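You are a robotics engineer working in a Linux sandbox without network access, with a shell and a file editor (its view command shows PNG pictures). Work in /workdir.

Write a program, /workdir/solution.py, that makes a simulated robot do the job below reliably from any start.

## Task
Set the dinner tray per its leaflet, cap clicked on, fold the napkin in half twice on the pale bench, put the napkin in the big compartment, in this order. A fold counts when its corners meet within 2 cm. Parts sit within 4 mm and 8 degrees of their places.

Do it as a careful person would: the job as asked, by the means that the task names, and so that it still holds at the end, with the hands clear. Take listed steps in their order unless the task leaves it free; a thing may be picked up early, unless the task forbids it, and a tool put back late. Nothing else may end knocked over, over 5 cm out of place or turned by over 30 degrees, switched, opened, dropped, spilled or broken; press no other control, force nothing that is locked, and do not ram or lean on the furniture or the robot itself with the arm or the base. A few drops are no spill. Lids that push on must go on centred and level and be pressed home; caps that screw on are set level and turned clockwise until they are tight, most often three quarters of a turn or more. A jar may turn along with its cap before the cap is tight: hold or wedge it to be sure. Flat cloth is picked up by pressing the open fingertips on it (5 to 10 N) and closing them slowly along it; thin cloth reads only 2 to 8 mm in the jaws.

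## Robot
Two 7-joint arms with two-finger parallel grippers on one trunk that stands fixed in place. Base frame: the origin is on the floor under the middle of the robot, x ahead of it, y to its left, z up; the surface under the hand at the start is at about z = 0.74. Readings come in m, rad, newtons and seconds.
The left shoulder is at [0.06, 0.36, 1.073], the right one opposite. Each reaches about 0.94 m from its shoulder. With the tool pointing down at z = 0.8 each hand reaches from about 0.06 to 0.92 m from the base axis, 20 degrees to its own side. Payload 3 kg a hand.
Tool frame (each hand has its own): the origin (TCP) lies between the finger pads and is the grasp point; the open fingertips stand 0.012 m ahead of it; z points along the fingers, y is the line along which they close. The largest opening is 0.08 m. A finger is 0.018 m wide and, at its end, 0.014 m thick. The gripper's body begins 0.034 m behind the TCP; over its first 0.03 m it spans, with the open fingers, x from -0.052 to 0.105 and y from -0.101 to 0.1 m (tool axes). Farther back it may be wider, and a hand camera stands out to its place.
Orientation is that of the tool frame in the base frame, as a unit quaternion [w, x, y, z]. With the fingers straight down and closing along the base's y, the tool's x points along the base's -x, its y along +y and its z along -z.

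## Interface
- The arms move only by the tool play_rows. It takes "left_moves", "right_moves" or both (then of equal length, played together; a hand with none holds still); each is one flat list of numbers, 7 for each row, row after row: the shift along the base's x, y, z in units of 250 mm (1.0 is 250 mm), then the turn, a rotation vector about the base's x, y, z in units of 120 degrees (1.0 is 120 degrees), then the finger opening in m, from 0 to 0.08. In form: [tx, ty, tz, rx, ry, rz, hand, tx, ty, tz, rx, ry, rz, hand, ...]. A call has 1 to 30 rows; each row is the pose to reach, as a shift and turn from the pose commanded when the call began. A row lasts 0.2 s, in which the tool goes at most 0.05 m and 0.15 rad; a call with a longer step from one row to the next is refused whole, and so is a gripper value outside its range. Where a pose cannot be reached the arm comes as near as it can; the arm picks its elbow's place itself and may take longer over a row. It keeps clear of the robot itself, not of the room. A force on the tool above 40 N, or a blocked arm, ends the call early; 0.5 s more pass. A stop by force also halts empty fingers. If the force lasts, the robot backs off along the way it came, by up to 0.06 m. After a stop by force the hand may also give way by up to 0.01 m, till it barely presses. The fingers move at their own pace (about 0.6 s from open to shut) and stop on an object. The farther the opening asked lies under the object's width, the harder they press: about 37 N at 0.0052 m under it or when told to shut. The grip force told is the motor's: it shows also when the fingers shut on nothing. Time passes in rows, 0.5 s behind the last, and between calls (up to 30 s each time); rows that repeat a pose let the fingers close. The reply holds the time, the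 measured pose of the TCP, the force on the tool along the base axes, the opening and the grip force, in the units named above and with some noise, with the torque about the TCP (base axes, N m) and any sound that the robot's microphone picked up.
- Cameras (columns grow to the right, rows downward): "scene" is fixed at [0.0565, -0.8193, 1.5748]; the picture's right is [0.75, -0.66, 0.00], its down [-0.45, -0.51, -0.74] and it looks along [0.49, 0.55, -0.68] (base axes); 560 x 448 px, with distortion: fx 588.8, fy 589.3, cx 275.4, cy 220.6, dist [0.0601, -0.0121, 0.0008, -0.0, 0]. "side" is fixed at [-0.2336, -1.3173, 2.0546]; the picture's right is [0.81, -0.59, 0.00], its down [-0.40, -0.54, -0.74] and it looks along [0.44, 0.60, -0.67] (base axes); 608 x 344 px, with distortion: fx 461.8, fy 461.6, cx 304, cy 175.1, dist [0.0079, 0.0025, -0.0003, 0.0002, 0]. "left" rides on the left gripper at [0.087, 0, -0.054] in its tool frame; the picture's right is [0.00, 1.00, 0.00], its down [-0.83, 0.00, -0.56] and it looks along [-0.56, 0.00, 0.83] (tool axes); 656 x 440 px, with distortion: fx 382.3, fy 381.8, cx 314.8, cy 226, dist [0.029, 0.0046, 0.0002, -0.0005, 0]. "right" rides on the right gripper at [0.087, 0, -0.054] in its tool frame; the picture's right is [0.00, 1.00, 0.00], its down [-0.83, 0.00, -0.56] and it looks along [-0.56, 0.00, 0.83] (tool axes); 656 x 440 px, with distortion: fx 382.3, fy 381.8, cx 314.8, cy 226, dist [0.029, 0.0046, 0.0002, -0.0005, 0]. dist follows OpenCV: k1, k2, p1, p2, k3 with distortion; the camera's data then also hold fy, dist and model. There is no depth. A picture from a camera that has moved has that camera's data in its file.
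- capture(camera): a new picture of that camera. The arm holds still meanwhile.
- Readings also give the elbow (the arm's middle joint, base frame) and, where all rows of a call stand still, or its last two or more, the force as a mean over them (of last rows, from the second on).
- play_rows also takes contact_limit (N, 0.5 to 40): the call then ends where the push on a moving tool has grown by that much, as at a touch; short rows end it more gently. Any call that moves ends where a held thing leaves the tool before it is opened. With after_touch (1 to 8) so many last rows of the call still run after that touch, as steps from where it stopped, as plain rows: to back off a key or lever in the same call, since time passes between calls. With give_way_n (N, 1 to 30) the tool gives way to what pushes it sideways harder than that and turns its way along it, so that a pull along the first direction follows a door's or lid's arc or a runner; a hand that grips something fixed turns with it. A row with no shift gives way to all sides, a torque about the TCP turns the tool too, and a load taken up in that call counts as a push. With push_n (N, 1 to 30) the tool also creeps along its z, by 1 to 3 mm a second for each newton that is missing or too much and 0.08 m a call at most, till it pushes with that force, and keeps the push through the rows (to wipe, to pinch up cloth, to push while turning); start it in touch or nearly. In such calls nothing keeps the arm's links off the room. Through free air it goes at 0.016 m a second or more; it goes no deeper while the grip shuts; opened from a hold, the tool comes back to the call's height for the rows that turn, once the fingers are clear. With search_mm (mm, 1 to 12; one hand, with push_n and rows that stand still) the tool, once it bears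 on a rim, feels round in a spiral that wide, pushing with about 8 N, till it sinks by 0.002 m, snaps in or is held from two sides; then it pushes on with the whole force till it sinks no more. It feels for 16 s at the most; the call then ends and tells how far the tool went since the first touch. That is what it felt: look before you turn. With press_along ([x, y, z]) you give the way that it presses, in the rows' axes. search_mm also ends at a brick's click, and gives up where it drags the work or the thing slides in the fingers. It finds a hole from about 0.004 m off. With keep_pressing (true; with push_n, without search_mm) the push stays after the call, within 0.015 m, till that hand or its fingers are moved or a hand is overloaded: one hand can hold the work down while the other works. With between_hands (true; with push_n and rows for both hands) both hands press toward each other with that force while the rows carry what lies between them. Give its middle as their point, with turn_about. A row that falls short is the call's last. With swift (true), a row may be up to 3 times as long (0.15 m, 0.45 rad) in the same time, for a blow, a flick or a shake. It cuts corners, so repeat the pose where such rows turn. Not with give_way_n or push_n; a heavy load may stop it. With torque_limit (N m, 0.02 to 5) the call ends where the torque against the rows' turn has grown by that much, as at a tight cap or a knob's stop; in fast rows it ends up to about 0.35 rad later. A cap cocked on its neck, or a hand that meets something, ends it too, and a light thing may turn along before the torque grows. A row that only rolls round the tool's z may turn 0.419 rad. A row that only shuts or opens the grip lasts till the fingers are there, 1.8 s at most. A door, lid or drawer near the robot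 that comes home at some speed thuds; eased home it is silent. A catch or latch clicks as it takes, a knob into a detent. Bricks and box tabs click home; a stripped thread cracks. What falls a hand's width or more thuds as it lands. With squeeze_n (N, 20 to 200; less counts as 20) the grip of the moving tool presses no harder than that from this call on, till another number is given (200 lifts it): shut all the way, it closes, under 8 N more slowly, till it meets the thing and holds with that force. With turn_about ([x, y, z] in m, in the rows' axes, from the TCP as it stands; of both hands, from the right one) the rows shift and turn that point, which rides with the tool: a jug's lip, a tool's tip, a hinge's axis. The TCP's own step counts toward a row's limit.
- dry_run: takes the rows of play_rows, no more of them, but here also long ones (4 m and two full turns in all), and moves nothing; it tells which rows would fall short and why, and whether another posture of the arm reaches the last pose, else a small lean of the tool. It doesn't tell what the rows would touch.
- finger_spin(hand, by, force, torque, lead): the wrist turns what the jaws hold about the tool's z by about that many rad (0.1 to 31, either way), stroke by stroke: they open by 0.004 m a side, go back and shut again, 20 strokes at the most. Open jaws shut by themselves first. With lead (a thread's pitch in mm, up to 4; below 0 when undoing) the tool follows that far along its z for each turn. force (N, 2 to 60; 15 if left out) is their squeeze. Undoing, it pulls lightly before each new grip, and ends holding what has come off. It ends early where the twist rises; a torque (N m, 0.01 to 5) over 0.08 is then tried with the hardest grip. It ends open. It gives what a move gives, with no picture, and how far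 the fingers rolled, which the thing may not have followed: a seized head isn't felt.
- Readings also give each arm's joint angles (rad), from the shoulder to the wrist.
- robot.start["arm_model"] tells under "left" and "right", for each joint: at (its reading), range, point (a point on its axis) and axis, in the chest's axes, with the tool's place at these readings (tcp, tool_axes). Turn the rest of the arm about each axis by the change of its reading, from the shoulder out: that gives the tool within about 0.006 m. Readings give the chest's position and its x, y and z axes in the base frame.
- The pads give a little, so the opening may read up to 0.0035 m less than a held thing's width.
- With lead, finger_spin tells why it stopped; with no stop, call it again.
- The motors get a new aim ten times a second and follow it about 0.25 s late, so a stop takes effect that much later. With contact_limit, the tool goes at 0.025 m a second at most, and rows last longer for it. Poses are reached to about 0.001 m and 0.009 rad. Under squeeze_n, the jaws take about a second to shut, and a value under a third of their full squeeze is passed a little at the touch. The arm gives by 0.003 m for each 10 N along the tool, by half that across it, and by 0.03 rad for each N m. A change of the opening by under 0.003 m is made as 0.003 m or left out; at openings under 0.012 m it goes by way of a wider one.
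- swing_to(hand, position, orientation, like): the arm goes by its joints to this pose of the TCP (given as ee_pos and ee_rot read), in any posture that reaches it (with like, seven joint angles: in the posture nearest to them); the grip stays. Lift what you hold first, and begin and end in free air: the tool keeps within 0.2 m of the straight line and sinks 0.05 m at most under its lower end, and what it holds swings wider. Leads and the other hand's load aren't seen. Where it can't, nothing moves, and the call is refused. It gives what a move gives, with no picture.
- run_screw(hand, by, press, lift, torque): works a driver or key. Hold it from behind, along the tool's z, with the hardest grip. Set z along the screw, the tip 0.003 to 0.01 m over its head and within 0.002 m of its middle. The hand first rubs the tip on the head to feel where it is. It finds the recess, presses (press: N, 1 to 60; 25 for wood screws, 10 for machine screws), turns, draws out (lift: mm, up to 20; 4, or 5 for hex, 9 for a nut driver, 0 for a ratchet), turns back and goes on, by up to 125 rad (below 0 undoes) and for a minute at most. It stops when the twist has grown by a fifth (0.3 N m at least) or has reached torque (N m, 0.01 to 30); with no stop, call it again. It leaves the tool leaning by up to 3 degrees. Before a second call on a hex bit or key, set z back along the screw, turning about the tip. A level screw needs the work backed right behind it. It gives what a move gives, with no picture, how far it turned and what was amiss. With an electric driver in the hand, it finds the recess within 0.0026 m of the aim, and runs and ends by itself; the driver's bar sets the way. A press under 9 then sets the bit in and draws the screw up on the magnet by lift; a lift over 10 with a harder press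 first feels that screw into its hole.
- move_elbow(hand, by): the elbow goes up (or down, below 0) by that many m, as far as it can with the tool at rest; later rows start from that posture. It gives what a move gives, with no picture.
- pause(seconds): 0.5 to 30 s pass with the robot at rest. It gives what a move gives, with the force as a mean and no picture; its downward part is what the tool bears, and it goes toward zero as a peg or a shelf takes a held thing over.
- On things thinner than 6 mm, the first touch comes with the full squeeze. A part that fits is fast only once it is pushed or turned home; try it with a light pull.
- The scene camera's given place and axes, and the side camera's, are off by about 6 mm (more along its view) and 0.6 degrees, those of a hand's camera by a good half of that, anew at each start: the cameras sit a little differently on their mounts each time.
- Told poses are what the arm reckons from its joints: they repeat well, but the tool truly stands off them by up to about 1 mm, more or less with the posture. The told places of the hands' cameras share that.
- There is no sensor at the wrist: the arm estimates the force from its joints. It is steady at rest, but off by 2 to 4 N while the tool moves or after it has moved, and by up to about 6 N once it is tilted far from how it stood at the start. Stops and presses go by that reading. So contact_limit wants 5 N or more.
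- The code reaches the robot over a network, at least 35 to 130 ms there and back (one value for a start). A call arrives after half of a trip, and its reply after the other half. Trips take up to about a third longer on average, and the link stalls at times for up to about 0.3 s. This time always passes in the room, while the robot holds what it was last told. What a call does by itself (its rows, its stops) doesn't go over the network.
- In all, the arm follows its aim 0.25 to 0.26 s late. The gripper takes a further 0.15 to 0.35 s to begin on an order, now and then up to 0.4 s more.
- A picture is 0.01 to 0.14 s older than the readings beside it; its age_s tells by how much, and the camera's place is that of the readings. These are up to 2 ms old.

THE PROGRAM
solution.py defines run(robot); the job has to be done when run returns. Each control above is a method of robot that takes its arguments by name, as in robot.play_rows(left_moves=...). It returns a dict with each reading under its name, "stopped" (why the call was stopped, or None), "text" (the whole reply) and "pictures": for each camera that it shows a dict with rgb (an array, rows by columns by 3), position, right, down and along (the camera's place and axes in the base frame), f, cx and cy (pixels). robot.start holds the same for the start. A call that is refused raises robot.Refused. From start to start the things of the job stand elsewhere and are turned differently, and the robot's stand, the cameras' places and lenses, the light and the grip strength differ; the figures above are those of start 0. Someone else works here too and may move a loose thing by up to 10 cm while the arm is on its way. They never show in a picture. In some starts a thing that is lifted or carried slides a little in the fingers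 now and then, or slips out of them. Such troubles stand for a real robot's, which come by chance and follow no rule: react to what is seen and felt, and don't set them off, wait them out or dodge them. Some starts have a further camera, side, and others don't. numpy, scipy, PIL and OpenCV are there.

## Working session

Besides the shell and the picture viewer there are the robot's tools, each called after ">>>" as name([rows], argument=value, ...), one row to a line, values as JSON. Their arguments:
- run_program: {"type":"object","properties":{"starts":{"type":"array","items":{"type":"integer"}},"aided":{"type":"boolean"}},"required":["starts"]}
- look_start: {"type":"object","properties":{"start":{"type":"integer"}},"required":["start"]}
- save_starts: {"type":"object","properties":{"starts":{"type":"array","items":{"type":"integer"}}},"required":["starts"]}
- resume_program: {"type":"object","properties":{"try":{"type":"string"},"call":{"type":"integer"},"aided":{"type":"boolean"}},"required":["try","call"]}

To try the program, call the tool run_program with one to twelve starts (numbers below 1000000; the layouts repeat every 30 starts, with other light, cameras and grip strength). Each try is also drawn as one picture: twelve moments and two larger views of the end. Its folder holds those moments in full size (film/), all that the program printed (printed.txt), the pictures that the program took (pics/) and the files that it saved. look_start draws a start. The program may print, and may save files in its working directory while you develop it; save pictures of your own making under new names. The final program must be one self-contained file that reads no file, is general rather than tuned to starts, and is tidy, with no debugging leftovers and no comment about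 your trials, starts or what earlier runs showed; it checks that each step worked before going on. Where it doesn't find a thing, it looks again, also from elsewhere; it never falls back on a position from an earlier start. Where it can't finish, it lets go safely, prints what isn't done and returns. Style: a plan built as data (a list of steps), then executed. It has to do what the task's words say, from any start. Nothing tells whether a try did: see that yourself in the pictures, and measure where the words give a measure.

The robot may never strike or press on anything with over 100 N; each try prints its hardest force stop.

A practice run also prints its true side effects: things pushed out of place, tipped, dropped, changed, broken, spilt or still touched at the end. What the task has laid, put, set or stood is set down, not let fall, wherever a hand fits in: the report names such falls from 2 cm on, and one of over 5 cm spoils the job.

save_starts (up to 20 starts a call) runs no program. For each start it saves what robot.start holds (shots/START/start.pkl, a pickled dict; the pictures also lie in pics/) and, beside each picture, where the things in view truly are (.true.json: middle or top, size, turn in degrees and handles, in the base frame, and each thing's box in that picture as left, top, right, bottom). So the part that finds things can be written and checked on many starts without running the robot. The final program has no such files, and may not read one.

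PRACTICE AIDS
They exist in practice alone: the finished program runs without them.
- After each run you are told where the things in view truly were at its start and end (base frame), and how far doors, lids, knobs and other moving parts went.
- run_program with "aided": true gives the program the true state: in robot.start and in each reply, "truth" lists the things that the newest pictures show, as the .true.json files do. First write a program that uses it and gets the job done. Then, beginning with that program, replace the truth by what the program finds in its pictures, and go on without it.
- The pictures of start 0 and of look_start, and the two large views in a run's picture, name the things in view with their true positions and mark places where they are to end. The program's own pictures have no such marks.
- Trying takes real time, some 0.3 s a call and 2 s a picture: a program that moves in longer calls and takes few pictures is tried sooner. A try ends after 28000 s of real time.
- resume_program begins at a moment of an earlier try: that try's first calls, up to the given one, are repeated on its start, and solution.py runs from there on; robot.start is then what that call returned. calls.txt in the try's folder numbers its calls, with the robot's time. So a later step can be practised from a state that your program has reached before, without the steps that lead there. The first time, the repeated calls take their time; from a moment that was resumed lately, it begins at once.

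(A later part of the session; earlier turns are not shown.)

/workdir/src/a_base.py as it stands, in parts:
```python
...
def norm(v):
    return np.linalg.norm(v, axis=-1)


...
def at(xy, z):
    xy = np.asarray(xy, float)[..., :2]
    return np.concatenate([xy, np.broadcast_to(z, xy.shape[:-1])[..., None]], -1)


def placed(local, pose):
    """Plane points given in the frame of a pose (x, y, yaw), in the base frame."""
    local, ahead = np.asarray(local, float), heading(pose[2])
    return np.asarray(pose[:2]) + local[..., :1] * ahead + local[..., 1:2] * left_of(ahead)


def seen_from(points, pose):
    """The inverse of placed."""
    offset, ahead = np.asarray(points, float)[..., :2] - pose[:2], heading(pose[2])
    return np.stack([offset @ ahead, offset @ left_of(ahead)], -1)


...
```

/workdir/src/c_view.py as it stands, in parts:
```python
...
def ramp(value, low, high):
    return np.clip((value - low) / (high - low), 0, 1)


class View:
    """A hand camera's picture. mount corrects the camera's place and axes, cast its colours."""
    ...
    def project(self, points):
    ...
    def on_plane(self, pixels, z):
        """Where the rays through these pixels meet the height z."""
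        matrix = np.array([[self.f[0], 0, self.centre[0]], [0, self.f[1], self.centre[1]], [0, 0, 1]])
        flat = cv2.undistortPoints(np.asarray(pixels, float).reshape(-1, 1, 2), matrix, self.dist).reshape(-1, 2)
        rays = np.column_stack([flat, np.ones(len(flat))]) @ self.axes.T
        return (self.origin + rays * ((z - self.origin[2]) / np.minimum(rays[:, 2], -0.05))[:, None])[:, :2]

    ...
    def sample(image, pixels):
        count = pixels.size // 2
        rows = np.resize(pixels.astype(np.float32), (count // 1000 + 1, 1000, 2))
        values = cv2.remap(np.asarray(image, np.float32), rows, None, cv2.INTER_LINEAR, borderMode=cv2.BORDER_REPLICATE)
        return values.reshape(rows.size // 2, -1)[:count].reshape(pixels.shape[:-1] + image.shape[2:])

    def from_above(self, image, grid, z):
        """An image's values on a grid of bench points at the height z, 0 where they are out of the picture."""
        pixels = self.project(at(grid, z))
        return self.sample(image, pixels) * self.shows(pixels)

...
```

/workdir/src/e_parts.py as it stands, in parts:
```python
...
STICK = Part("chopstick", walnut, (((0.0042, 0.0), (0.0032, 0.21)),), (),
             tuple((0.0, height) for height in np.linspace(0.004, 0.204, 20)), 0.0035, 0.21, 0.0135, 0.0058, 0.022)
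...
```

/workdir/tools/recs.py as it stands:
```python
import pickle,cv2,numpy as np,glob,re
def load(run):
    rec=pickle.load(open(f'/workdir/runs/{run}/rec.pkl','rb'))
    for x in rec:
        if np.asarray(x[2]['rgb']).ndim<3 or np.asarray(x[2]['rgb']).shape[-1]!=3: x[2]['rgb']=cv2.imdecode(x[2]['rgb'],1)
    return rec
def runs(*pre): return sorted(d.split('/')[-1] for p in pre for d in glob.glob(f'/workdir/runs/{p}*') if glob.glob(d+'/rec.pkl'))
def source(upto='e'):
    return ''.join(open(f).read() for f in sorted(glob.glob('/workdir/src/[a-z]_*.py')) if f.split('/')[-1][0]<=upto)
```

```bash
cd /workdir && sed -n 1,75p dev/cw.py | cut -c1-240; echo -----; cat dev/cl.py | cut -c1-240; echo ----; cat dev/dbg.py | cut -c1-220
```

```text
from cl import *
class Abort(Exception): pass
def T(A,h): return tip(A,h)
DN=[0,0,-1]
class W(Lab):
    def go(s,*seq,**k):
        why=super().go(*seq,**k)
        if why: raise Abort(why)
    def grab(s,spots,op,push=11,need=0.0016,tries=2,top=0.7415):
        A=s.A
        A.follow({h:[tp(at(xy,0.80),R)+(op,),tp(at(xy,0.765),R)] for h,(xy,R) in spots.items()})
        todo=dict(spots)
        for k in range(tries):
            A.follow({h:[tp(at(xy,top+0.004),R)] for h,(xy,R) in todo.items()},speed=0.06)
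            A.follow({h:[(None,None,op)]*5 for h in todo},push_n=push,press_along=DN)
            f0=[A.force(h)[2] for h in todo]
            why=A.follow({h:[(None,None,0)]*2 for h in todo},push_n=push,press_along=DN)
            f1=[A.force(h)[2] for h in todo]
            A.follow({h:[(A.pos(h)+[0,0,0.010],)] for h in todo},speed=0.06)
            print('GRIP',why,f0,f1,[(h,A.opening(h),A.state[h+'_grasp_force']) for h in todo])
            todo={h:v for h,v in todo.items() if not need<=A.opening(h)<0.012}
            if not todo: return
            if k<tries-1: A.follow({h:[(None,None,op),tp(at(xy,0.765),R)] for h,(xy,R) in todo.items()})
        raise Abort('pinch')
    def unpinch(s,hands,op,push=5):
        A=s.A
        A.follow({h:[(None,)]*4 for h in hands},push_n=push,press_along=DN)
        A.follow({h:[(None,None,g) for g in np.r_[np.arange(0.014,op,0.007),op,op]] for h in hands},push_n=push,press_along=DN)
        A.follow({h:[(A.pos(h)+[0,0,0.02],),(A.pos(h)+[0,0,0.12],)] for h in hands},speed=0.1)
    def held(s): print('T held',[(s.A.opening(h),s.A.state[h+'_grasp_force']) for h in HANDS])
def duo(m,a,w,yl,yr,pl=0,pr=0):
    """hands on a line at angle a (right->left); yaws given for a=90deg"""
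    e=at(heading(a),0)*w/2; m=np.array(m,float)
    return {'left':tp(m+e,down(a-D(90)+D(yl),D(pl))),'right':tp(m-e,down(a-D(90)+D(yr),D(pr)))}
def tray(L,only=None):
    A=L.A; robot=L.robot; h='right'; vb=robot.verbose; robot.verbose=False
    A.follow({'left':[([0.45,0.45,1.08],down(0))],h:[look_pose([0.48,0.05],0.30,D(40),D(20))]})
    T0=np.array([0.521,-0.525])+(0.05 if start_no()%30==20 else 0)
    Wl={'cup':T0+[-0.093,0.075],'dish':T0+[-0.093,0],'flask':T0+[-0.093,-0.075]}
    jobs=[('tea cup',0.055,0.08,90,Wl['cup'],0.745,90),('dipping dish',0.0265,0.08,50,Wl['dish'],0.745,90),('tea cup lid',0.030,0.04,30,Wl['cup'],0.811,0),
      ('vinegar flask',0.043,0.07,45,Wl['flask'],0.745,90),('flask cap',0.015,0.06,45,Wl['flask'],0.803,90)]
    for name,gz,op,yaw,goal,gfoot,yaw2 in jobs[:4]:
        A.move(h,*look_pose([0.48,0.05],0.30,D(40),D(20)),op); robot.capture(camera=h); t=robot.thing(name)
        p=at(t['centre'],t['foot_top_z'][0]+gz)
        A.move(h,p+[0,0,0.09],down(D(yaw)),op); A.move(h,p,speed=0.1)
        A.follow({h:[(None,None,0)]*2},squeeze_n=40)
        q=at(goal,gfoot+gz); z=0.865+gz
        A.follow({h:[(at(p,z),),(at(q,z),down(D(yaw2))),(q+[0,0,0.02],)]})
        A.move(h,q-[0,0,0.005],speed=0.025,contact_limit=6)
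        A.follow({h:[(None,None,min(op,A.opening(h)+0.015)),(A.pos(h)+[0,0,0.1],)]},squeeze_n=200)
    robot.verbose=vb; print('T tray done at call',robot.n)
def spread(L,x0=0.63,y=-0.215):
    A=L.A
    A.follow({'left':[([0.55,0.5,1.05],down(D(-45)))],'right':[([0.5,0.0,1.0],down(D(45)),0.04)]})
    C=L.cap('left','heap')
    c1=C[1,:2]+0.014
    L.grab({'right':(c1,down(D(45)))},0.04)
    end=c1+(0.035,-0.145)
    A.follow({'right':[(A.pos('right')+[0,0,0.012],),(at(end,0.775),),(at(end,0.76),)]},speed=0.12)
    L.unpinch(['right'],0.04)
    A.follow({'right':[([0.5,-0.15,0.95],)],'left':[look_pose([0.66,0.22],0.36,D(-45),D(25))+(0.08,)]})
    C=L.cap('left','drawn')
    def spot(i,j,sg):
        u=unit(C[j,:2]-C[i,:2]); n=sg*np.array([-u[1],u[0]])
        return C[i,:2]+0.014*(u+n),down(math.atan2(*(u+n)[::-1]))
    L.grab({'left':spot(0,1,1),'right':spot(1,0,-1)},0.04)
    mid=(T(A,'left')+T(A,'right'))/2; d=T(A,'left')-T(A,'right'); a0=math.atan2(d[1],d[0]); w0=np.linalg.norm(d); print('w0',w0)
    P=lambda x,y,z,a=D(90),w=0.266,yl=-45,yr=45: duo([x,y,z],a,w,yl,yr)
    L.go(P(*mid[:2],0.79,a0,w0),P(*mid[:2],0.91,a0),P(0.56,0.12,1.07,(a0+D(90))/2),P(0.5,-0.05,1.07),P(0.5,y,1.07),P(x0,y,1.06),speed=0.15)
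    L.held(); L.cap('scene','hangA')
    L.go(P(x0,y,1.025),P(0.40,y,0.82,yr=0),P(0.355,y,0.79,yr=0),speed=0.1)
    letgo(L,HANDS,0.04)
    return L.top('laid',(0.5,y),0.38)
def fold1(L,C,op=0.04,bite=0.03,side=0.012,w=None,x0=0.575,y=-0.215):
    A=L.A
-----
from dbg import *
class Lab:
    def __init__(s,robot):
        quiet(); s.robot=Spy(robot); s.A=Arms(s.robot)
        for h in HANDS:
            if s.A.grip[h]<0.011: s.A.grip[h]=0
    def cap(s,c,tag=''):
        s.robot.capture(camera=c); t=s.robot.thing('napkin')
        if t: s.C=np.array(t['own_corners']); s.O=np.array(t['corners'])
        C=s.C; d=lambda i,j: round(1000*np.linalg.norm(C[i]-C[j]))
        print('NAP',tag,t and (t['own_corners'],t['top_z'],t['lies_open']),'d03',d(0,3),'d12',d(1,2),'d01',d(0,1),'d02',d(0,2),'d13',d(1,3),'d23',d(2,3)); return C
    def go(s,*seq,**k):
        why=s.A.follow({h:[q[h] for q in seq] for h in seq[0]},**k)
        if why: print('WHY',why)
        return why
    def pinch(s,spots,op=0.04,push=7,step=0.004):
        A=s.A
        A.follow({h:[(at(xy,0.84),R,op),(at(xy,0.772),)] for h,(xy,R) in spots.items()})
        for h,(xy,R) in spots.items(): A.move(h,at(xy,0.745),speed=0.025,contact_limit=6)
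        A.follow({h:[(None,None,g) for g in np.r_[op,np.arange(op,0.0119,-step),0,0]] for h in spots},push_n=push)
        print('GRIP',[(A.opening(h),A.state[h+'_grasp_force']) for h in spots])
    def release(s,hands,op=0.04,push=4,step=0.006):
        A=s.A
        for h in hands: A.move(h,at(A.pos(h),0.745),speed=0.025,contact_limit=5)
        A.follow({h:[(None,None,g) for g in np.r_[0,np.arange(0.014,op,step),op,op]] for h in hands},push_n=push)
        A.follow({h:[(A.pos(h)+[0,0,0.02],),(A.pos(h)+[0,0,0.12],)] for h in hands},speed=0.1)
    def top(s,tag,xy=(0.5,-0.215),ht=0.36):
        if s.A.pos('left')[1]<0.1: s.A.move('left',[0.45,0.3,1.05],down(0))
        s.A.move('right',*look_pose(xy,ht),0.08); return s.cap('right',tag)
def tp(p,R): return (np.asarray(p,float)-R.apply([0,0,TIP]),R)
def pair(m,a,w,pl,pr):
    e=at(heading(a),0)*w/2; m=np.array(m,float)
    return {'left':tp(m+e,down(a-D(180),D(pl))),'right':tp(m-e,down(a,D(pr)))}
def tip(A,h): return A.pos(h)+A.rot(h).apply([0,0,TIP])
def pinch2(L,spots,op,push=7):
    A=L.A
    A.follow({h:[tp(at(xy,0.80),R)+(op,),tp(at(xy,0.762),R)] for h,(xy,R) in spots.items()})
    for h,(xy,R) in spots.items(): A.move(h,*tp(at(xy,0.735),R),speed=0.025,contact_limit=6)
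    A.follow({h:[(None,None,op)]*2+[(None,None,0)]*2 for h in spots},push_n=push,press_along=[0,0,-1])
    print('GRIP',[(A.opening(h),A.state[h+'_grasp_force'],tip(A,h).round(4)) for h in spots])
def letgo(L,hands,op):
    A=L.A
    A.follow({h:[(None,None,op),(A.pos(h)+[0,0,0.02],),(A.pos(h)+[0,0,0.12],)] for h in hands},speed=0.1)
----
import sys,time,json,os,pickle
sys.path.insert(0,'/workdir/dev'); sys.path.insert(0,'/workdir/tools')
import numpy as np, cv2
from base import *
np.set_printoptions(precision=4,suppress=True,linewidth=200)
class Spy:
    """logs calls"""
    def __init__(s,robot,verbose=True):
        s._r=robot; s.start=robot.start; s.Refused=robot.Refused; s.n=0; s.truth=robot.start.get('truth'); s.verbose=verbose; s.t0=time.time(); s.last=robot.start
    def __getattr__(s,name):
        f=getattr(s._r,name)
        def g(**k):
            t=time.time()
            try: r=f(**k)
            except s.Refused as e:
                print('  REFUSED',name,e); raise
            s.n+=1
            if r.get('truth'): s.truth=r['truth']
            if 'left_ee_pos' in r: s.last=r
            if name=='capture': s.pic=r
            if s.verbose:
                opts={a:b for a,b in k.items() if not a.endswith('_moves')}
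                msg=f"  #{s.n} {name} {opts} rt={time.time()-t:.1f}"
                if 'left_ee_pos' in r and name!='capture':
                    msg+=f" t={r['time']}"
                    for h in HANDS:
                        if h+'_moves' in k or name!='play_rows':
                            msg+=f" | {h[0]}[{len(k.get(h+'_moves',[]))//7}] {r[h+'_ee_pos']} F{r[h+'_contact_force']} o={r[h+'_opening']} g={r[h+'_grasp_force']}"
                    extra=[l for l in r['text'].split('\n') if not l.startswith(('time','left_','right_','chest','left joints','right joints'))]
                    if extra: msg+=' || '+' / '.join(extra).replace('the force on the tool changed by as much as was asked; the commanded pose now lies on the row\'s line, as far along as the tool got','touch').replace('
                elif name=='dry_run': msg+=r['text'].replace('\n',' / ')
                print(msg,flush=True)
            return r
        return g
    def thing(s,name):
        for t in s.truth or []:
            if t['name']==name: return t
def topview(v,x0,x1,y0,y1,z,res=0.001):
    X,Y=np.meshgrid(np.arange(x1,x0,-res),np.arange(y1,y0,-res),indexing='ij')
    uv=v.project(np.stack([X,Y,0*X+z],-1)).astype(np.float32)
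    return cv2.remap(v.rgb,uv[...,0],uv[...,1],cv2.INTER_LINEAR)
def load_view(path):
    d=json.load(open(path[:-4]+'.json')); d['rgb']=cv2.imread(path)[...,::-1].copy(); return View(d)
D=math.radians
def start_no(): return int(os.getcwd().split('start')[-1].split('_')[0])
def look_pose(xy,height,yaw=0.0,pitch=D(34),z0=0.74):
    R=down(yaw,pitch)
    along=R.apply([-0.5626,0,0.8267])
    cam=at(xy,z0)-along*height/abs(along[2])
    return cam-R.apply([0.087,0,-0.054]),R
import builtins
def quiet():
    f=open('log.txt','w')
    def p(*a,**k):
        k.pop('flush',None); _print(*a,file=f,flush=True,**k)
    builtins.print=p
_print=builtins.print
def pinch(A,spots,opening=0.04,push=7):
    """spots: hand->(xy,R)"""
    A.follow({h:[(at(xy,0.82),R,opening),(at(xy,0.762),)] for h,(xy,R) in spots.items()})
    for h,(xy,R) in spots.items():
        A.move(h,at(xy,0.745),speed=0.02,contact_limit=6)
    A.follow({h:[(None,None,0)]*2 for h in spots},push_n=push)
```

```bash
cd /workdir && cat /tmp/st.py | cut -c1-220; echo ----; cat /tmp/fm.py | cut -c1-220; echo; cat /tmp/fl4.py | cut -c1-220; cp /tmp/close.pkl /tmp/sticks.pkl dev/ 2>/dev/null; ls -la dev/*.pkl
```

```text
import sys,time,pickle; sys.path.insert(0,'/workdir/tools')
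from recs import *
exec(source('z'))
S=[]
for r in runs('079'):
    rec=load(r); n=0
    for i,x in enumerate(rec):
        ts=[t for t in x[3] or [] if 'walnut' in t['name']]
        if x[0]=='close_look' and ts and .865<x[4]['right_ee_pos'][2]<.875 and abs(x[4]['right_ee_rot'][0])>.2 and n<7:
            S.append((r,i,x[2],x[4],ts,[t for t in x[3] if t['name']=='big compartment'])); n+=1
pickle.dump(S,open('/tmp/sticks.pkl','wb')); print(len(S))
ims=[]
for r,i,pic,st,ts,_ in S:
    v=View(pic,st['mount'],st['cast'],st['right_opening']); c=v.on_plane(v.centre,.757)[0]
    t=min(ts,key=lambda t:norm(np.array(t['centre'][:2])-c))
    if t['centre'][1]>-.3 and len(ims)%5: continue
    g=np.stack(np.meshgrid(t['centre'][0]+np.arange(-.018,.018,.0005),t['centre'][1]+np.arange(-.13,.13,.0005),indexing='ij'),-1)
    px=v.project(at(g,t['centre'][2]+.003))
    a=v.sample(v.rgb,px)[...,::-1]; b=np.dstack([v.sample(ramp(-v.blue,-.05,.45),px)*255]*3)
    im=np.hstack([np.clip((a/255)**.7*290,0,255),b]).astype(np.uint8).copy()
    for u in (50,470,570,990): im[:8,u]=(0,255,0)
    cv2.putText(im,f'{r[9:]} {i}',(200,12),0,.4,(0,255,255)); ims.append(im)
cv2.imwrite('view/out.png',np.vstack(ims[::2][:13]))
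----
import sys,time,pickle,os; sys.path.insert(0,'/workdir/tools')
from recs import *
exec(source('z'))
if not os.path.exists('/tmp/close.pkl'):
    S=[]
    for r in runs('079','078','072'):
        for i,x in enumerate(load(r)):
            if x[0]!='close_look' or abs(x[4]['right_ee_rot'][0])>.1: continue
            tcp=np.array(x[4]['right_ee_pos']); ts=[t for t in x[3] if any(p.name==t['name'] for p in PARTS[:5]) and norm(np.array(t['centre'][:2])-tcp[:2])<.008]
            if ts: S.append((r,i,x[2],x[4],max(ts,key=lambda t:t['centre'][2])))
    pickle.dump(S,open('/tmp/close.pkl','wb'))
S=[s for s in pickle.load(open('/tmp/close.pkl','rb')) if s[4]['name']==FLASK.name and s[4]['tilt']<3]; print(len(S)); ims=[]
for r,i,pic,st,t in S[:24:5]:
    v=View(pic,st['mount'],st['cast'],st['right_opening']); c=np.array(t['centre']); px=v.project(c).astype(int)
    x0,y0=px[0]-55,px[1]-75; k=2.2
    im=cv2.resize(np.clip((v.rgb[y0:y0+170,x0:x0+110,::-1]/255)**.8*280,0,255).astype(np.uint8),None,fx=k,fy=k,interpolation=cv2.INTER_CUBIC); im2=im.copy()
    P,T=part_outline(FLASK,c[None],np.eye(3),v.origin)
    for p in v.project(P[norm(T)>.5]): cv2.circle(im2,tuple(((p-(x0,y0)+.5)*k).astype(int).tolist()),1,(0,255,0),-1)
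    ims.append(np.vstack([im,im2]))
cv2.imwrite('view/out.png',np.hstack(ims))

import sys,time,pickle; sys.path.insert(0,'/workdir/tools')
from recs import *
exec(source('z'))
np.set_printoptions(precision=1,suppress=True,linewidth=200)
M=pickle.load(open('dev/mounts.pkl','rb'))
ims=[]
for run,idx in (('077_start63',(10,16,18,11,19)),('071_start63',(31,32,38)),('076_start63',(16,)),('071_start20',(34,40,46))):
    rec=load(run); part=CUP if run[:3]=='076' else FLASK
    for i in idx:
        x=rec[i]; v=View(x[2],x[4].get('mount',M.get(run)),x[4]['cast'],x[4]['right_opening'])
        t=[t for t in x[3] if t['name']==part.name][0]; c=np.array(t['centre'])
        g=grid_round(c,.07,.001)
        col=part.colour(v)
        lit=col*ramp(v.blue,-.2,-.15)*ramp(v.light,-.45,-.25) if part is FLASK else col
        rgb=v.sample(v.rgb,v.project(at(g,c[2])))[...,::-1]
        ims.append(np.vstack([rgb,np.dstack([v.from_above(lit,g,c[2])*255]*3),np.dstack([v.from_above(ramp(v.blue,-.3,0),g,c[2])*255]*3),np.dstack([v.from_above(ramp(v.light,-1,.3),g,c[2])*255]*3)]))
cv2.imwrite('view/out.png',cv2.resize(np.hstack(ims).astype(np.uint8),None,fx=.75,fy=.75,interpolation=cv2.INTER_AREA))
-rw-r--r-- 1 agent agent 116239805 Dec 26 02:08 dev/close.pkl
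-rw-r--r-- 1 agent agent      1165 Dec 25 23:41 dev/mounts.pkl
-rw-r--r-- 1 agent agent  36445364 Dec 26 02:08 dev/sticks.pkl
```

```bash
cd /workdir && cat > /tmp/stend.py <<'E'
import sys,pickle; sys.path.insert(0,'/workdir/tools')
from recs import *
np.set_printoptions(precision=1,suppress=True,linewidth=200)
for r in runs(*sys.argv[1:]):
    rec=pickle.load(open(f'/workdir/runs/{r}/rec.pkl','rb'))
    for x in rec[::-1]:
        ts=[t for t in x[3] or [] if 'walnut' in t['name']]; c=[t for t in x[3] or [] if t['name']=='big compartment']
        if len(ts)==2 and c:
            c=c[0]; T=np.array(c['centre'][:2])-(0.055,0)
            print(r,c['yaw'],[(((np.array(t['centre'][:2])-T)*1000).round(1).tolist(),t['centre'][2],t['yaw']) for t in ts]); break
t=rec[-1][3]
for k in t: print({a:b for a,b in k.items() if a not in('box',)})
E
python3 /tmp/stend.py 079 | cut -c1-330
```

```text
Traceback (most recent call last):
  File "/tmp/stend.py", line 9, in <module>
    c=c[0]; T=np.array(c['centre'][:2])-(0.055,0)
                       ~^^^^^^^^^^
KeyError: 'centre'
```

```bash
cd /workdir && cat > /tmp/stend.py <<'E'
import sys,pickle; sys.path.insert(0,'/workdir/tools')
from recs import *
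np.set_printoptions(precision=1,suppress=True,linewidth=200)
for r in runs(*sys.argv[1:]):
    rec=pickle.load(open(f'/workdir/runs/{r}/rec.pkl','rb'))
    for x in rec[::-1]:
        ts=[t for t in x[3] or [] if 'walnut' in t['name']]; c=[t for t in x[3] or [] if t['name']=='big compartment']
        if len(ts)==2 and c:
            c=c[0]; k='centre' if 'centre' in c else 'top'; T=np.array(c[k][:2])-(0.055,0)
            print(r,c.get('yaw'),[(((np.array(t['centre'][:2])-T)*1000).round(1).tolist(),t['centre'][2],t['yaw']) for t in ts]); break
print(c); print(ts[0])
E
python3 /tmp/stend.py 079 | cut -c1-330; python3 - <<'E'
import json
for t in json.load(open('/workdir/shots/0/pics/000_scene.true.json' if __import__('os').path.exists('/workdir/shots/0/pics/000_scene.true.json') else __import__('glob').glob('/workdir/shots/0/**/*scene*.true.json',recursive=True)[0])).get('things',[]) if isinstance(json.load(open(__import__('glob').glob('/workdir/shots/0/**/*scene*.true.json',recursive=True)[0])),dict) else json.load(open(__import__('glob').glob('/workdir/shots/0/**/*scene*.true.json',recursive=True)[0])):
    print(str({a:b for a,b in t.items() if a!='box'})[:260])
E
```

```text
079_start109 -90.0 [([-155.0, -4.0], 0.757, -90.0), ([-142.0, 0.0], 0.757, -90.0)]
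079_start115 -90.0 [([-150.0, 1.0], 0.757, -90.0), ([-141.0, -1.0], 0.757, -90.0)]
079_start20 -90.0 [([-141.0, 0.0], 0.764, -90.0), ([-140.0, -1.0], 0.757, -90.0)]
079_start6 -88.0 [([-151.0, 223.0], 0.769, -94.0), ([-118.0, 220.0], 0.769, -93.0)]
079_start62 -90.0 [([-152.0, 0.0], 0.757, -89.0), ([-141.0, -1.0], 0.757, -90.0)]
079_start63 -90.0 [([-142.0, 0.0], 0.764, -90.0), ([-142.0, -2.0], 0.757, -90.0)]
079_start72 -90.0 [([-152.0, 0.0], 0.757, -90.0), ([-143.0, -1.0], 0.757, -90.0)]
079_start77 -90.0 [([-154.0, 1.0], 0.757, -90.0), ([-141.0, 0.0], 0.757, -90.0)]
079_start94 -90.0 [([-153.0, 1.0], 0.757, -90.0), ([-142.0, 1.0], 0.757, -90.0)]
079_start98 -90.0 [([-153.0, 0.0], 0.757, -90.0), ([-142.0, 0.0], 0.757, -90.0)]
{'name': 'big compartment', 'top': [0.577, -0.525, 0.745], 'size': [0.23, 0.21], 'yaw': -90.0}
{'name': 'walnut chopstick', 'centre': [0.369, -0.525, 0.757], 'size': [0.21, 0.007, 0.007], 'yaw': -90.0, 'tilt': 0, 'foot_top_z': [0.754, 0.761]}
{'name': 'tea cup', 'centre': [0.459, 0.168, 0.78], 'size': [0.056, 0.056, 0.072], 'yaw': -90.0, 'tilt': 0, 'foot_top_z': [0.744, 0.816]}
{'name': 'dipping dish', 'centre': [0.459, 0.086, 0.757], 'size': [0.058, 0.058, 0.027], 'yaw': -90.0, 'tilt': 0, 'foot_top_z': [0.744, 0.771]}
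{'name': 'vinegar flask', 'centre': [0.459, 0.01, 0.779], 'size': [0.038, 0.038, 0.07], 'yaw': -90.0, 'tilt': 0, 'foot_top_z': [0.744, 0.814]}
{'name': 'tea cup lid', 'centre': [0.537, 0.128, 0.758], 'size': [0.058, 0.058, 0.029], 'yaw': -90.0, 'tilt': 0, 'foot_top_z': [0.744, 0.773]}
{'name': 'walnut chopstick', 'centre': [0.37, 0.088, 0.759], 'size': [0.21, 0.007, 0.007], 'yaw': -90.0, 'tilt': 0, 'foot_top_z': [0.756, 0.763]}
{'name': 'walnut chopstick', 'centre': [0.404, 0.088, 0.759], 'size': [0.21, 0.007, 0.007], 'yaw': -90.0, 'tilt': 0, 'foot_top_z': [0.756, 0.763]}
{'name': 'flask cap', 'centre': [0.537, 0.038, 0.754], 'size': [0.03, 0.03, 0.02], 'yaw': -90.0, 'tilt': 0, 'foot_top_z': [0.744, 0.764]}
{'name': 'napkin', 'centre': [0.672, 0.264, 0.757], 'corners': [[0.59, 0.327, 0.753], [0.594, 0.187, 0.741], [0.751, 0.198, 0.741], [0.734, 0.344, 0.741]], 'top_z': 0.804, 'own_corners': [[0.613, 0.327, 0.741], [0.594, 0.187, 0.741], [0.751, 0.198, 0.741], [0.
{'name': 'pale bench', 'top': [0.696, -0.25, 0.74], 'size': [1.26, 0.78], 'yaw': -90.0}
{'name': 'big compartment', 'top': [0.576, -0.525, 0.745], 'size': [0.23, 0.21], 'yaw': -90.0}
{'name': 'bamboo peg', 'centre': [0.597, 0.525, 0.791], 'size': [0.013, 0.013, 0.085], 'yaw': -90.0, 'tilt': 0, 'foot_top_z': [0.749, 0.834]}
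{'name': 'bamboo peg', 'centre': [0.553, 0.525, 0.791], 'size': [0.013, 0.013, 0.085], 'yaw': -90.0, 'tilt': 0, 'foot_top_z': [0.749, 0.834]}
{'name': 'bamboo peg', 'centre': [0.509, 0.525, 0.791], 'size': [0.013, 0.013, 0.085], 'yaw': -90.0, 'tilt': 0, 'foot_top_z': [0.749, 0.834]}
{'name': 'chopstick cup', 'centre': [0.686, 0.548, 0.79], 'size': [0.044, 0.044, 0.1], 'yaw': -90.0, 'tilt': 0, 'foot_top_z': [0.74, 0.84]}
{'name': 'bamboo peg', 'centre': [0.597, 0.57, 0.791], 'size': [0.013, 0.013, 0.085], 'yaw': -90.0, 'tilt': 0, 'foot_top_z': [0.749, 0.834]}
{'name': 'bamboo peg', 'centre': [0.465, 0.525, 0.791], 'size': [0.013, 0.013, 0.085], 'yaw': -90.0, 'tilt': 0, 'foot_top_z': [0.749, 0.834]}
```

```bash
cd /workdir && cat > /tmp/st2.py <<'E'
import sys,time,pickle; sys.path.insert(0,'/workdir/tools')
from recs import *
exec(source('z'))
np.set_printoptions(precision=1,suppress=True,linewidth=200)
def fit_stick(view, pose, reach=0.007):
    """Refines a lying chopstick's pose by the ridge of its colour, and gives the share of it that shows there."""
    colour = ramp(-view.blue, 0, 0.3) * ramp(-view.light, 0.15, 0.4)
    along, across = np.arange(-0.15, 0.1501, 0.001), np.arange(-reach - 0.007, reach + 0.0071, 0.00025)
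    local = np.stack(np.meshgrid(along, across, indexing="ij"), -1)
    aside, ahead = np.abs(np.arange(-28, 29) * 0.00025), np.abs(np.arange(-115, 116) * 0.001)
    ridge = (aside < 0.003) / np.sum(aside < 0.003) - (aside > 0.0045) / np.sum(aside > 0.0045)
    bar = np.where(ahead <= STICK.height / 2, 1.0, -1.0) / 211
    fits = []
    for yaw in pose[4] + np.arange(-4, 4.1, 0.25):
        grid = placed(local, (pose[0], pose[1], yaw))
        strip = cv2.filter2D(view.from_above(colour, grid, pose[2]), -1, ridge[None])
        line = cv2.filter2D(np.tanh(strip / 0.5), -1, np.abs(bar)[:, None])[150, 28:-28]
        k = 28 + np.argmax(line)
        fits.append((line.max(), yaw, grid[:, k], strip[:, k]))
    _, yaw, track, strength = max(fits, key=lambda fit: fit[0])
    shows = ramp(strength, LO * np.percentile(strength, 60), HI * np.percentile(strength, 60))
    score = np.correlate(2 * shows - 1, bar, "same")
    return np.r_[track[np.argmax(score)], pose[2], 90, yaw], np.mean(ramp(strength, .05, .2)[np.argmax(score) - 105:][:211]), strength
S=pickle.load(open('dev/sticks.pkl','rb')); rng=np.random.default_rng(0)
LO,HI=0.2,0.6
prof=[]
for r,i,pic,st,ts,_ in S:
    v=View(pic,st['mount'],st['cast'],st['right_opening']); c=v.on_plane(v.centre,.757)[0]
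    t=min(ts,key=lambda t:norm(np.array(t['centre'][:2])-c))
    p=np.r_[np.array(t['centre'])+[rng.uniform(-.003,.003),rng.uniform(-.012,.012),0],90,t['yaw']+180+rng.uniform(-2,2)]
    t0=time.time(); q,s,pr=fit_stick(v,p); prof.append(pr)
    e=seen_from(q,(t['centre'][0],t['centre'][1],t['yaw']+180))*1000
    print(r[9:],i,'slot' if t['centre'][1]<-.3 else 'prep',e,round(q[4]-t['yaw']-180,1),round(float(s),2),round(time.time()-t0,2),end=' | ' if len(prof)%2 else '\n')
im=np.clip(np.array(prof)*255,0,255).astype(np.uint8); cv2.imwrite('view/out.png',cv2.resize(im,None,fx=2,fy=6,interpolation=cv2.INTER_NEAREST))
E
python3 /tmp/st2.py
```

```text
109 36 prep [-3.5  0.2] -0.3 0.9 0.64 | 109 37 slot [-2.5  0.9] -0.1 0.99 0.73
109 40 prep [-0.5  0.1] -0.3 0.9 0.6 | 109 41 slot [-4.4  0.4] 0.0 1.0 0.6
115 35 prep [-1.2 -1.6] 0.2 0.89 0.6 | 115 36 slot [-2.3 -1.1] 0.2 0.98 0.6
115 39 prep [ 1.1 -1.3] -0.1 0.9 0.61 | 115 40 slot [3.1 0.5] -0.2 0.98 0.6
20 32 prep [ 1.2 -3. ] -0.3 0.89 0.61 | 20 33 slot [-2.5 -3. ] 0.9 0.97 0.6
20 36 prep [-1.8 -2.4] -0.5 0.9 0.6 | 20 37 slot [ 0.6 -1.6] -0.5 0.99 0.61
20 40 slot [ 6.3 -1.2] -0.0 0.99 0.6 | 20 41 slot [ 0.7 -2.6] -0.5 1.0 0.6
20 44 slot [ 6.1 -1.4] -0.4 0.99 0.6 | 62 37 prep [-0.3 -0.6] 0.5 0.9 0.6
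62 38 slot [ 1.  -0.6] 1.1 0.98 0.6 | 62 41 prep [ 0.9 -0.4] 0.2 0.9 0.59
62 42 slot [ 1.6 -0.4] -0.2 1.0 0.6 | 63 35 prep [-3.5 -1.5] -0.3 0.92 0.6
63 36 prep [-157.2    8.3] -5.6 0.0 0.69 | 63 39 prep [ 6.2 -2.6] 0.4 0.51 0.68
63 40 slot [-3.4 -0.7] -0.0 0.99 0.68 | 63 43 prep [-3.9 -1.3] -0.5 0.91 0.65
63 44 slot [ 4.9 -0.8] -0.5 1.0 0.66 | 63 47 slot [ 5.9 -0.6] -0.5 1.0 0.63
72 33 prep [-3.8 -1.3] 0.5 0.9 0.63 | 72 34 slot [-3.3 -1.2] 0.1 0.95 0.63
72 37 prep [-3.4 -0.7] 0.3 0.9 0.74 | 72 38 slot [-3.2  0.9] -0.3 1.0 0.69
77 31 prep [0.2 0.6] 0.6 0.9 0.73 | 77 32 slot [-1.4 -0.1] -0.2 0.99 0.66
77 35 prep [0.3 1. ] 0.3 0.9 0.71 | 77 36 slot [ 3.5 -0.4] -0.1 0.99 0.62
94 32 prep [0.2 0.3] -0.2 0.9 0.63 | 94 33 slot [1.6 0. ] 0.2 0.99 0.62
94 36 prep [1.5 1.5] -0.3 0.89 0.61 | 94 37 slot [3.2 0.1] -0.4 1.0 0.6
98 40 prep [-1.7 -1.6] 0.5 0.9 0.63 | 98 41 slot [-1.8 -0.2] 0.3 0.99 0.62
98 44 prep [-1.7 -0.8] 0.4 0.9 0.6 | 98 45 slot [ 0.2 -1.9] -0.3 1.0 0.64<string>:231: RuntimeWarning: invalid value encountered in divide
```

View /workdir/view/out.png

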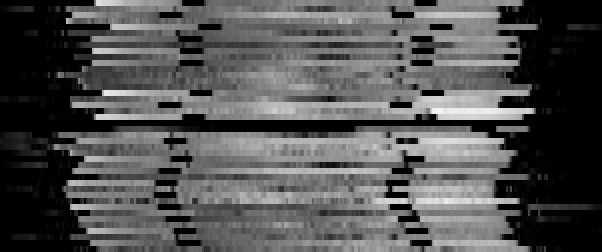

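```bash
cd /workdir && cat > /tmp/st3.py <<'E'
import sys,time,pickle; sys.path.insert(0,'/workdir/tools')
from recs import *
exec(source('z'))
S=pickle.load(open('dev/sticks.pkl','rb')); ims=[]
for r,i,pic,st,ts,_ in S:
    if (r[9:],i) not in (('109',36),('109',41),('115',40),('20',40),('20',33),('63',44),('63',43),('72',34),('77',36),('94',37)): continue
    v=View(pic,st['mount'],st['cast'],st['right_opening']); c=v.on_plane(v.centre,.757)[0]
    t=min(ts,key=lambda t:norm(np.array(t['centre'][:2])-c)); row=[]
    for e in (-.105,.105):
        g=placed(np.stack(np.meshgrid(e+np.arange(-.02,.02,.0002),np.arange(-.016,.016,.0002),indexing='ij'),-1),(*t['centre'][:2],t['yaw']+180))
        px=v.project(at(g,t['centre'][2])); a=np.clip((v.sample(v.rgb,px)[...,::-1]/255)**.7*290,0,255).astype(np.uint8).copy()
        a[100,70:90]=(0,255,0); row.append(a)
    im=np.vstack(row); cv2.putText(im,f'{r[9:]} {i}',(2,12),0,.4,(0,255,255)); ims.append(im[:,30:130])
cv2.imwrite('view/out.png',np.hstack(ims))
E
python3 /tmp/st3.py
```

```text
(no output)
```

View /workdir/view/out.png

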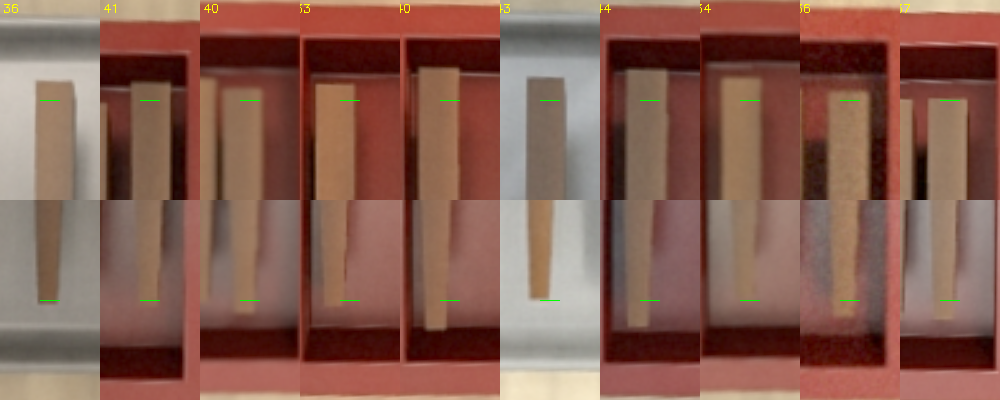

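```bash
cd /workdir && python3 - <<'E'
s=open('/tmp/st2.py').read()
a=s.index('def fit_stick'); b=s.index("S=pickle")
s=s[:a]+'''def fit_stick(view, pose, reach=0.007):
    """Refines a lying chopstick's pose by the ridge of its colour, and gives the share of it that shows there."""
    colour = ramp(-view.blue, 0, 0.3) * ramp(-view.light, 0.15, 0.4)
    local = np.stack(np.meshgrid(np.arange(-0.15, 0.15, 0.001), np.arange(-reach - 0.007, reach + 0.007, 0.0005),
                                 indexing="ij"), -1)
    aside = np.abs(np.linspace(-0.007, 0.007, 29))
    ridge, lines = (aside < 0.003) / np.sum(aside < 0.003) - (aside > 0.0045) / np.sum(aside > 0.0045), []
    for yaw in pose[4] + np.arange(-4, 4.1, 0.25):
        grid = placed(local, (pose[0], pose[1], yaw))
        strip = cv2.filter2D(view.from_above(colour, grid, pose[2] + STICK.radius), -1, ridge[None])
        scores = np.tanh(strip[45:-45] / 0.5).sum(0)
        best = 14 + np.argmax(scores[14:-14])
        lines.append((scores[best], yaw, grid[:, best], strip[:, best]))
    _, yaw, track, strength = max(lines, key=lambda line: line[0])
    gain = np.cumsum(ramp(strength / max(np.percentile(strength, 60), 0.1), 0.2, 0.6) - 0.5)
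    first, last = max(((k, k + length) for length in range(206, 221) for k in range(len(gain) - length)),
                      key=lambda ends: gain[ends[1]] - gain[ends[0]])
    middle = (track[first + 1] + track[last]) / 2
    return np.r_[middle, pose[2], 90, yaw], np.mean(ramp(strength[first:last], 0.05, 0.2)), strength
'''+s[b:]
s=s.replace("print(r[9:],i,'slot' if t['centre'][1]<-.3 else 'prep',e,round(q[4]-t['yaw']-180,1),round(float(s),2),round(time.time()-t0,2),end=' | ' if len(prof)%2 else '\\n')","print(r[9:],i,'s' if t['centre'][1]<-.3 else 'p',e,round(float(s),2),end=' | ' if len(prof)%4 else '\\n')")
open('/tmp/st2.py','w').write(s)
E
python3 /tmp/st2.py 2>&1 | grep -v Warn
```

```text
109 36 p [-1.5  0.5] 0.9 | 109 37 s [-2.   0.9] 0.99 | 109 40 p [-2.   0.6] 0.89 | 109 41 s [-1.4  0.4] 1.0
115 35 p [ 0.3 -1.6] 0.89 | 115 36 s [ 0.3 -1.2] 0.98 | 115 39 p [ 0.1 -1.3] 0.9 | 115 40 s [4.6 0.8] 0.94
20 32 p [ 0.2 -3. ] 0.9 | 20 33 s [-1.5 -2.9] 0.98 | 20 36 p [-0.3 -2.5] 0.89 | 20 37 s [-0.9 -1.3] 0.99
20 40 s [-0.2 -2.4] 0.99 | 20 41 s [-1.8 -2.1] 1.0 | 20 44 s [-1.4 -1.6] 0.99 | 62 37 p [ 1.2 -0.3] 0.9
62 38 s [ 0.6 -0.7] 0.97 | 62 41 p [ 0.4 -0.2] 0.9 | 62 42 s [1.1 0.1] 1.0 | 63 35 p [-2.5 -1.3] 0.92
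63 36 p [-54.2  -1.8] 0.0 | 63 39 p [ 2.7 -2. ] 0.52 | 63 40 s [-3.4 -0.2] 0.98 | 63 43 p [-1.9 -1.1] 0.91
63 44 s [-1.6 -1. ] 1.0 | 63 47 s [-1.6 -0.5] 0.99 | 72 33 p [-2.3 -1.3] 0.9 | 72 34 s [-2.8 -1. ] 0.97
72 37 p [-1.9 -0.7] 0.9 | 72 38 s [-2.7  0.9] 0.99 | 77 31 p [1.2 0.8] 0.9 | 77 32 s [0.5 0.3] 0.99
77 35 p [0.8 1.1] 0.89 | 77 36 s [ 1.  -0.4] 0.99 | 94 32 p [1.7 0.5] 0.89 | 94 33 s [1.1 0.3] 0.98
94 36 p [1.  1.5] 0.89 | 94 37 s [1.7 0.4] 1.0 | 98 40 p [-0.2 -1.5] 0.89 | 98 41 s [ 1.2 -0.5] 0.99
98 44 p [-0.2 -0.6] 0.9 | 98 45 s [ 0.2 -1.4] 0.99 | 
```

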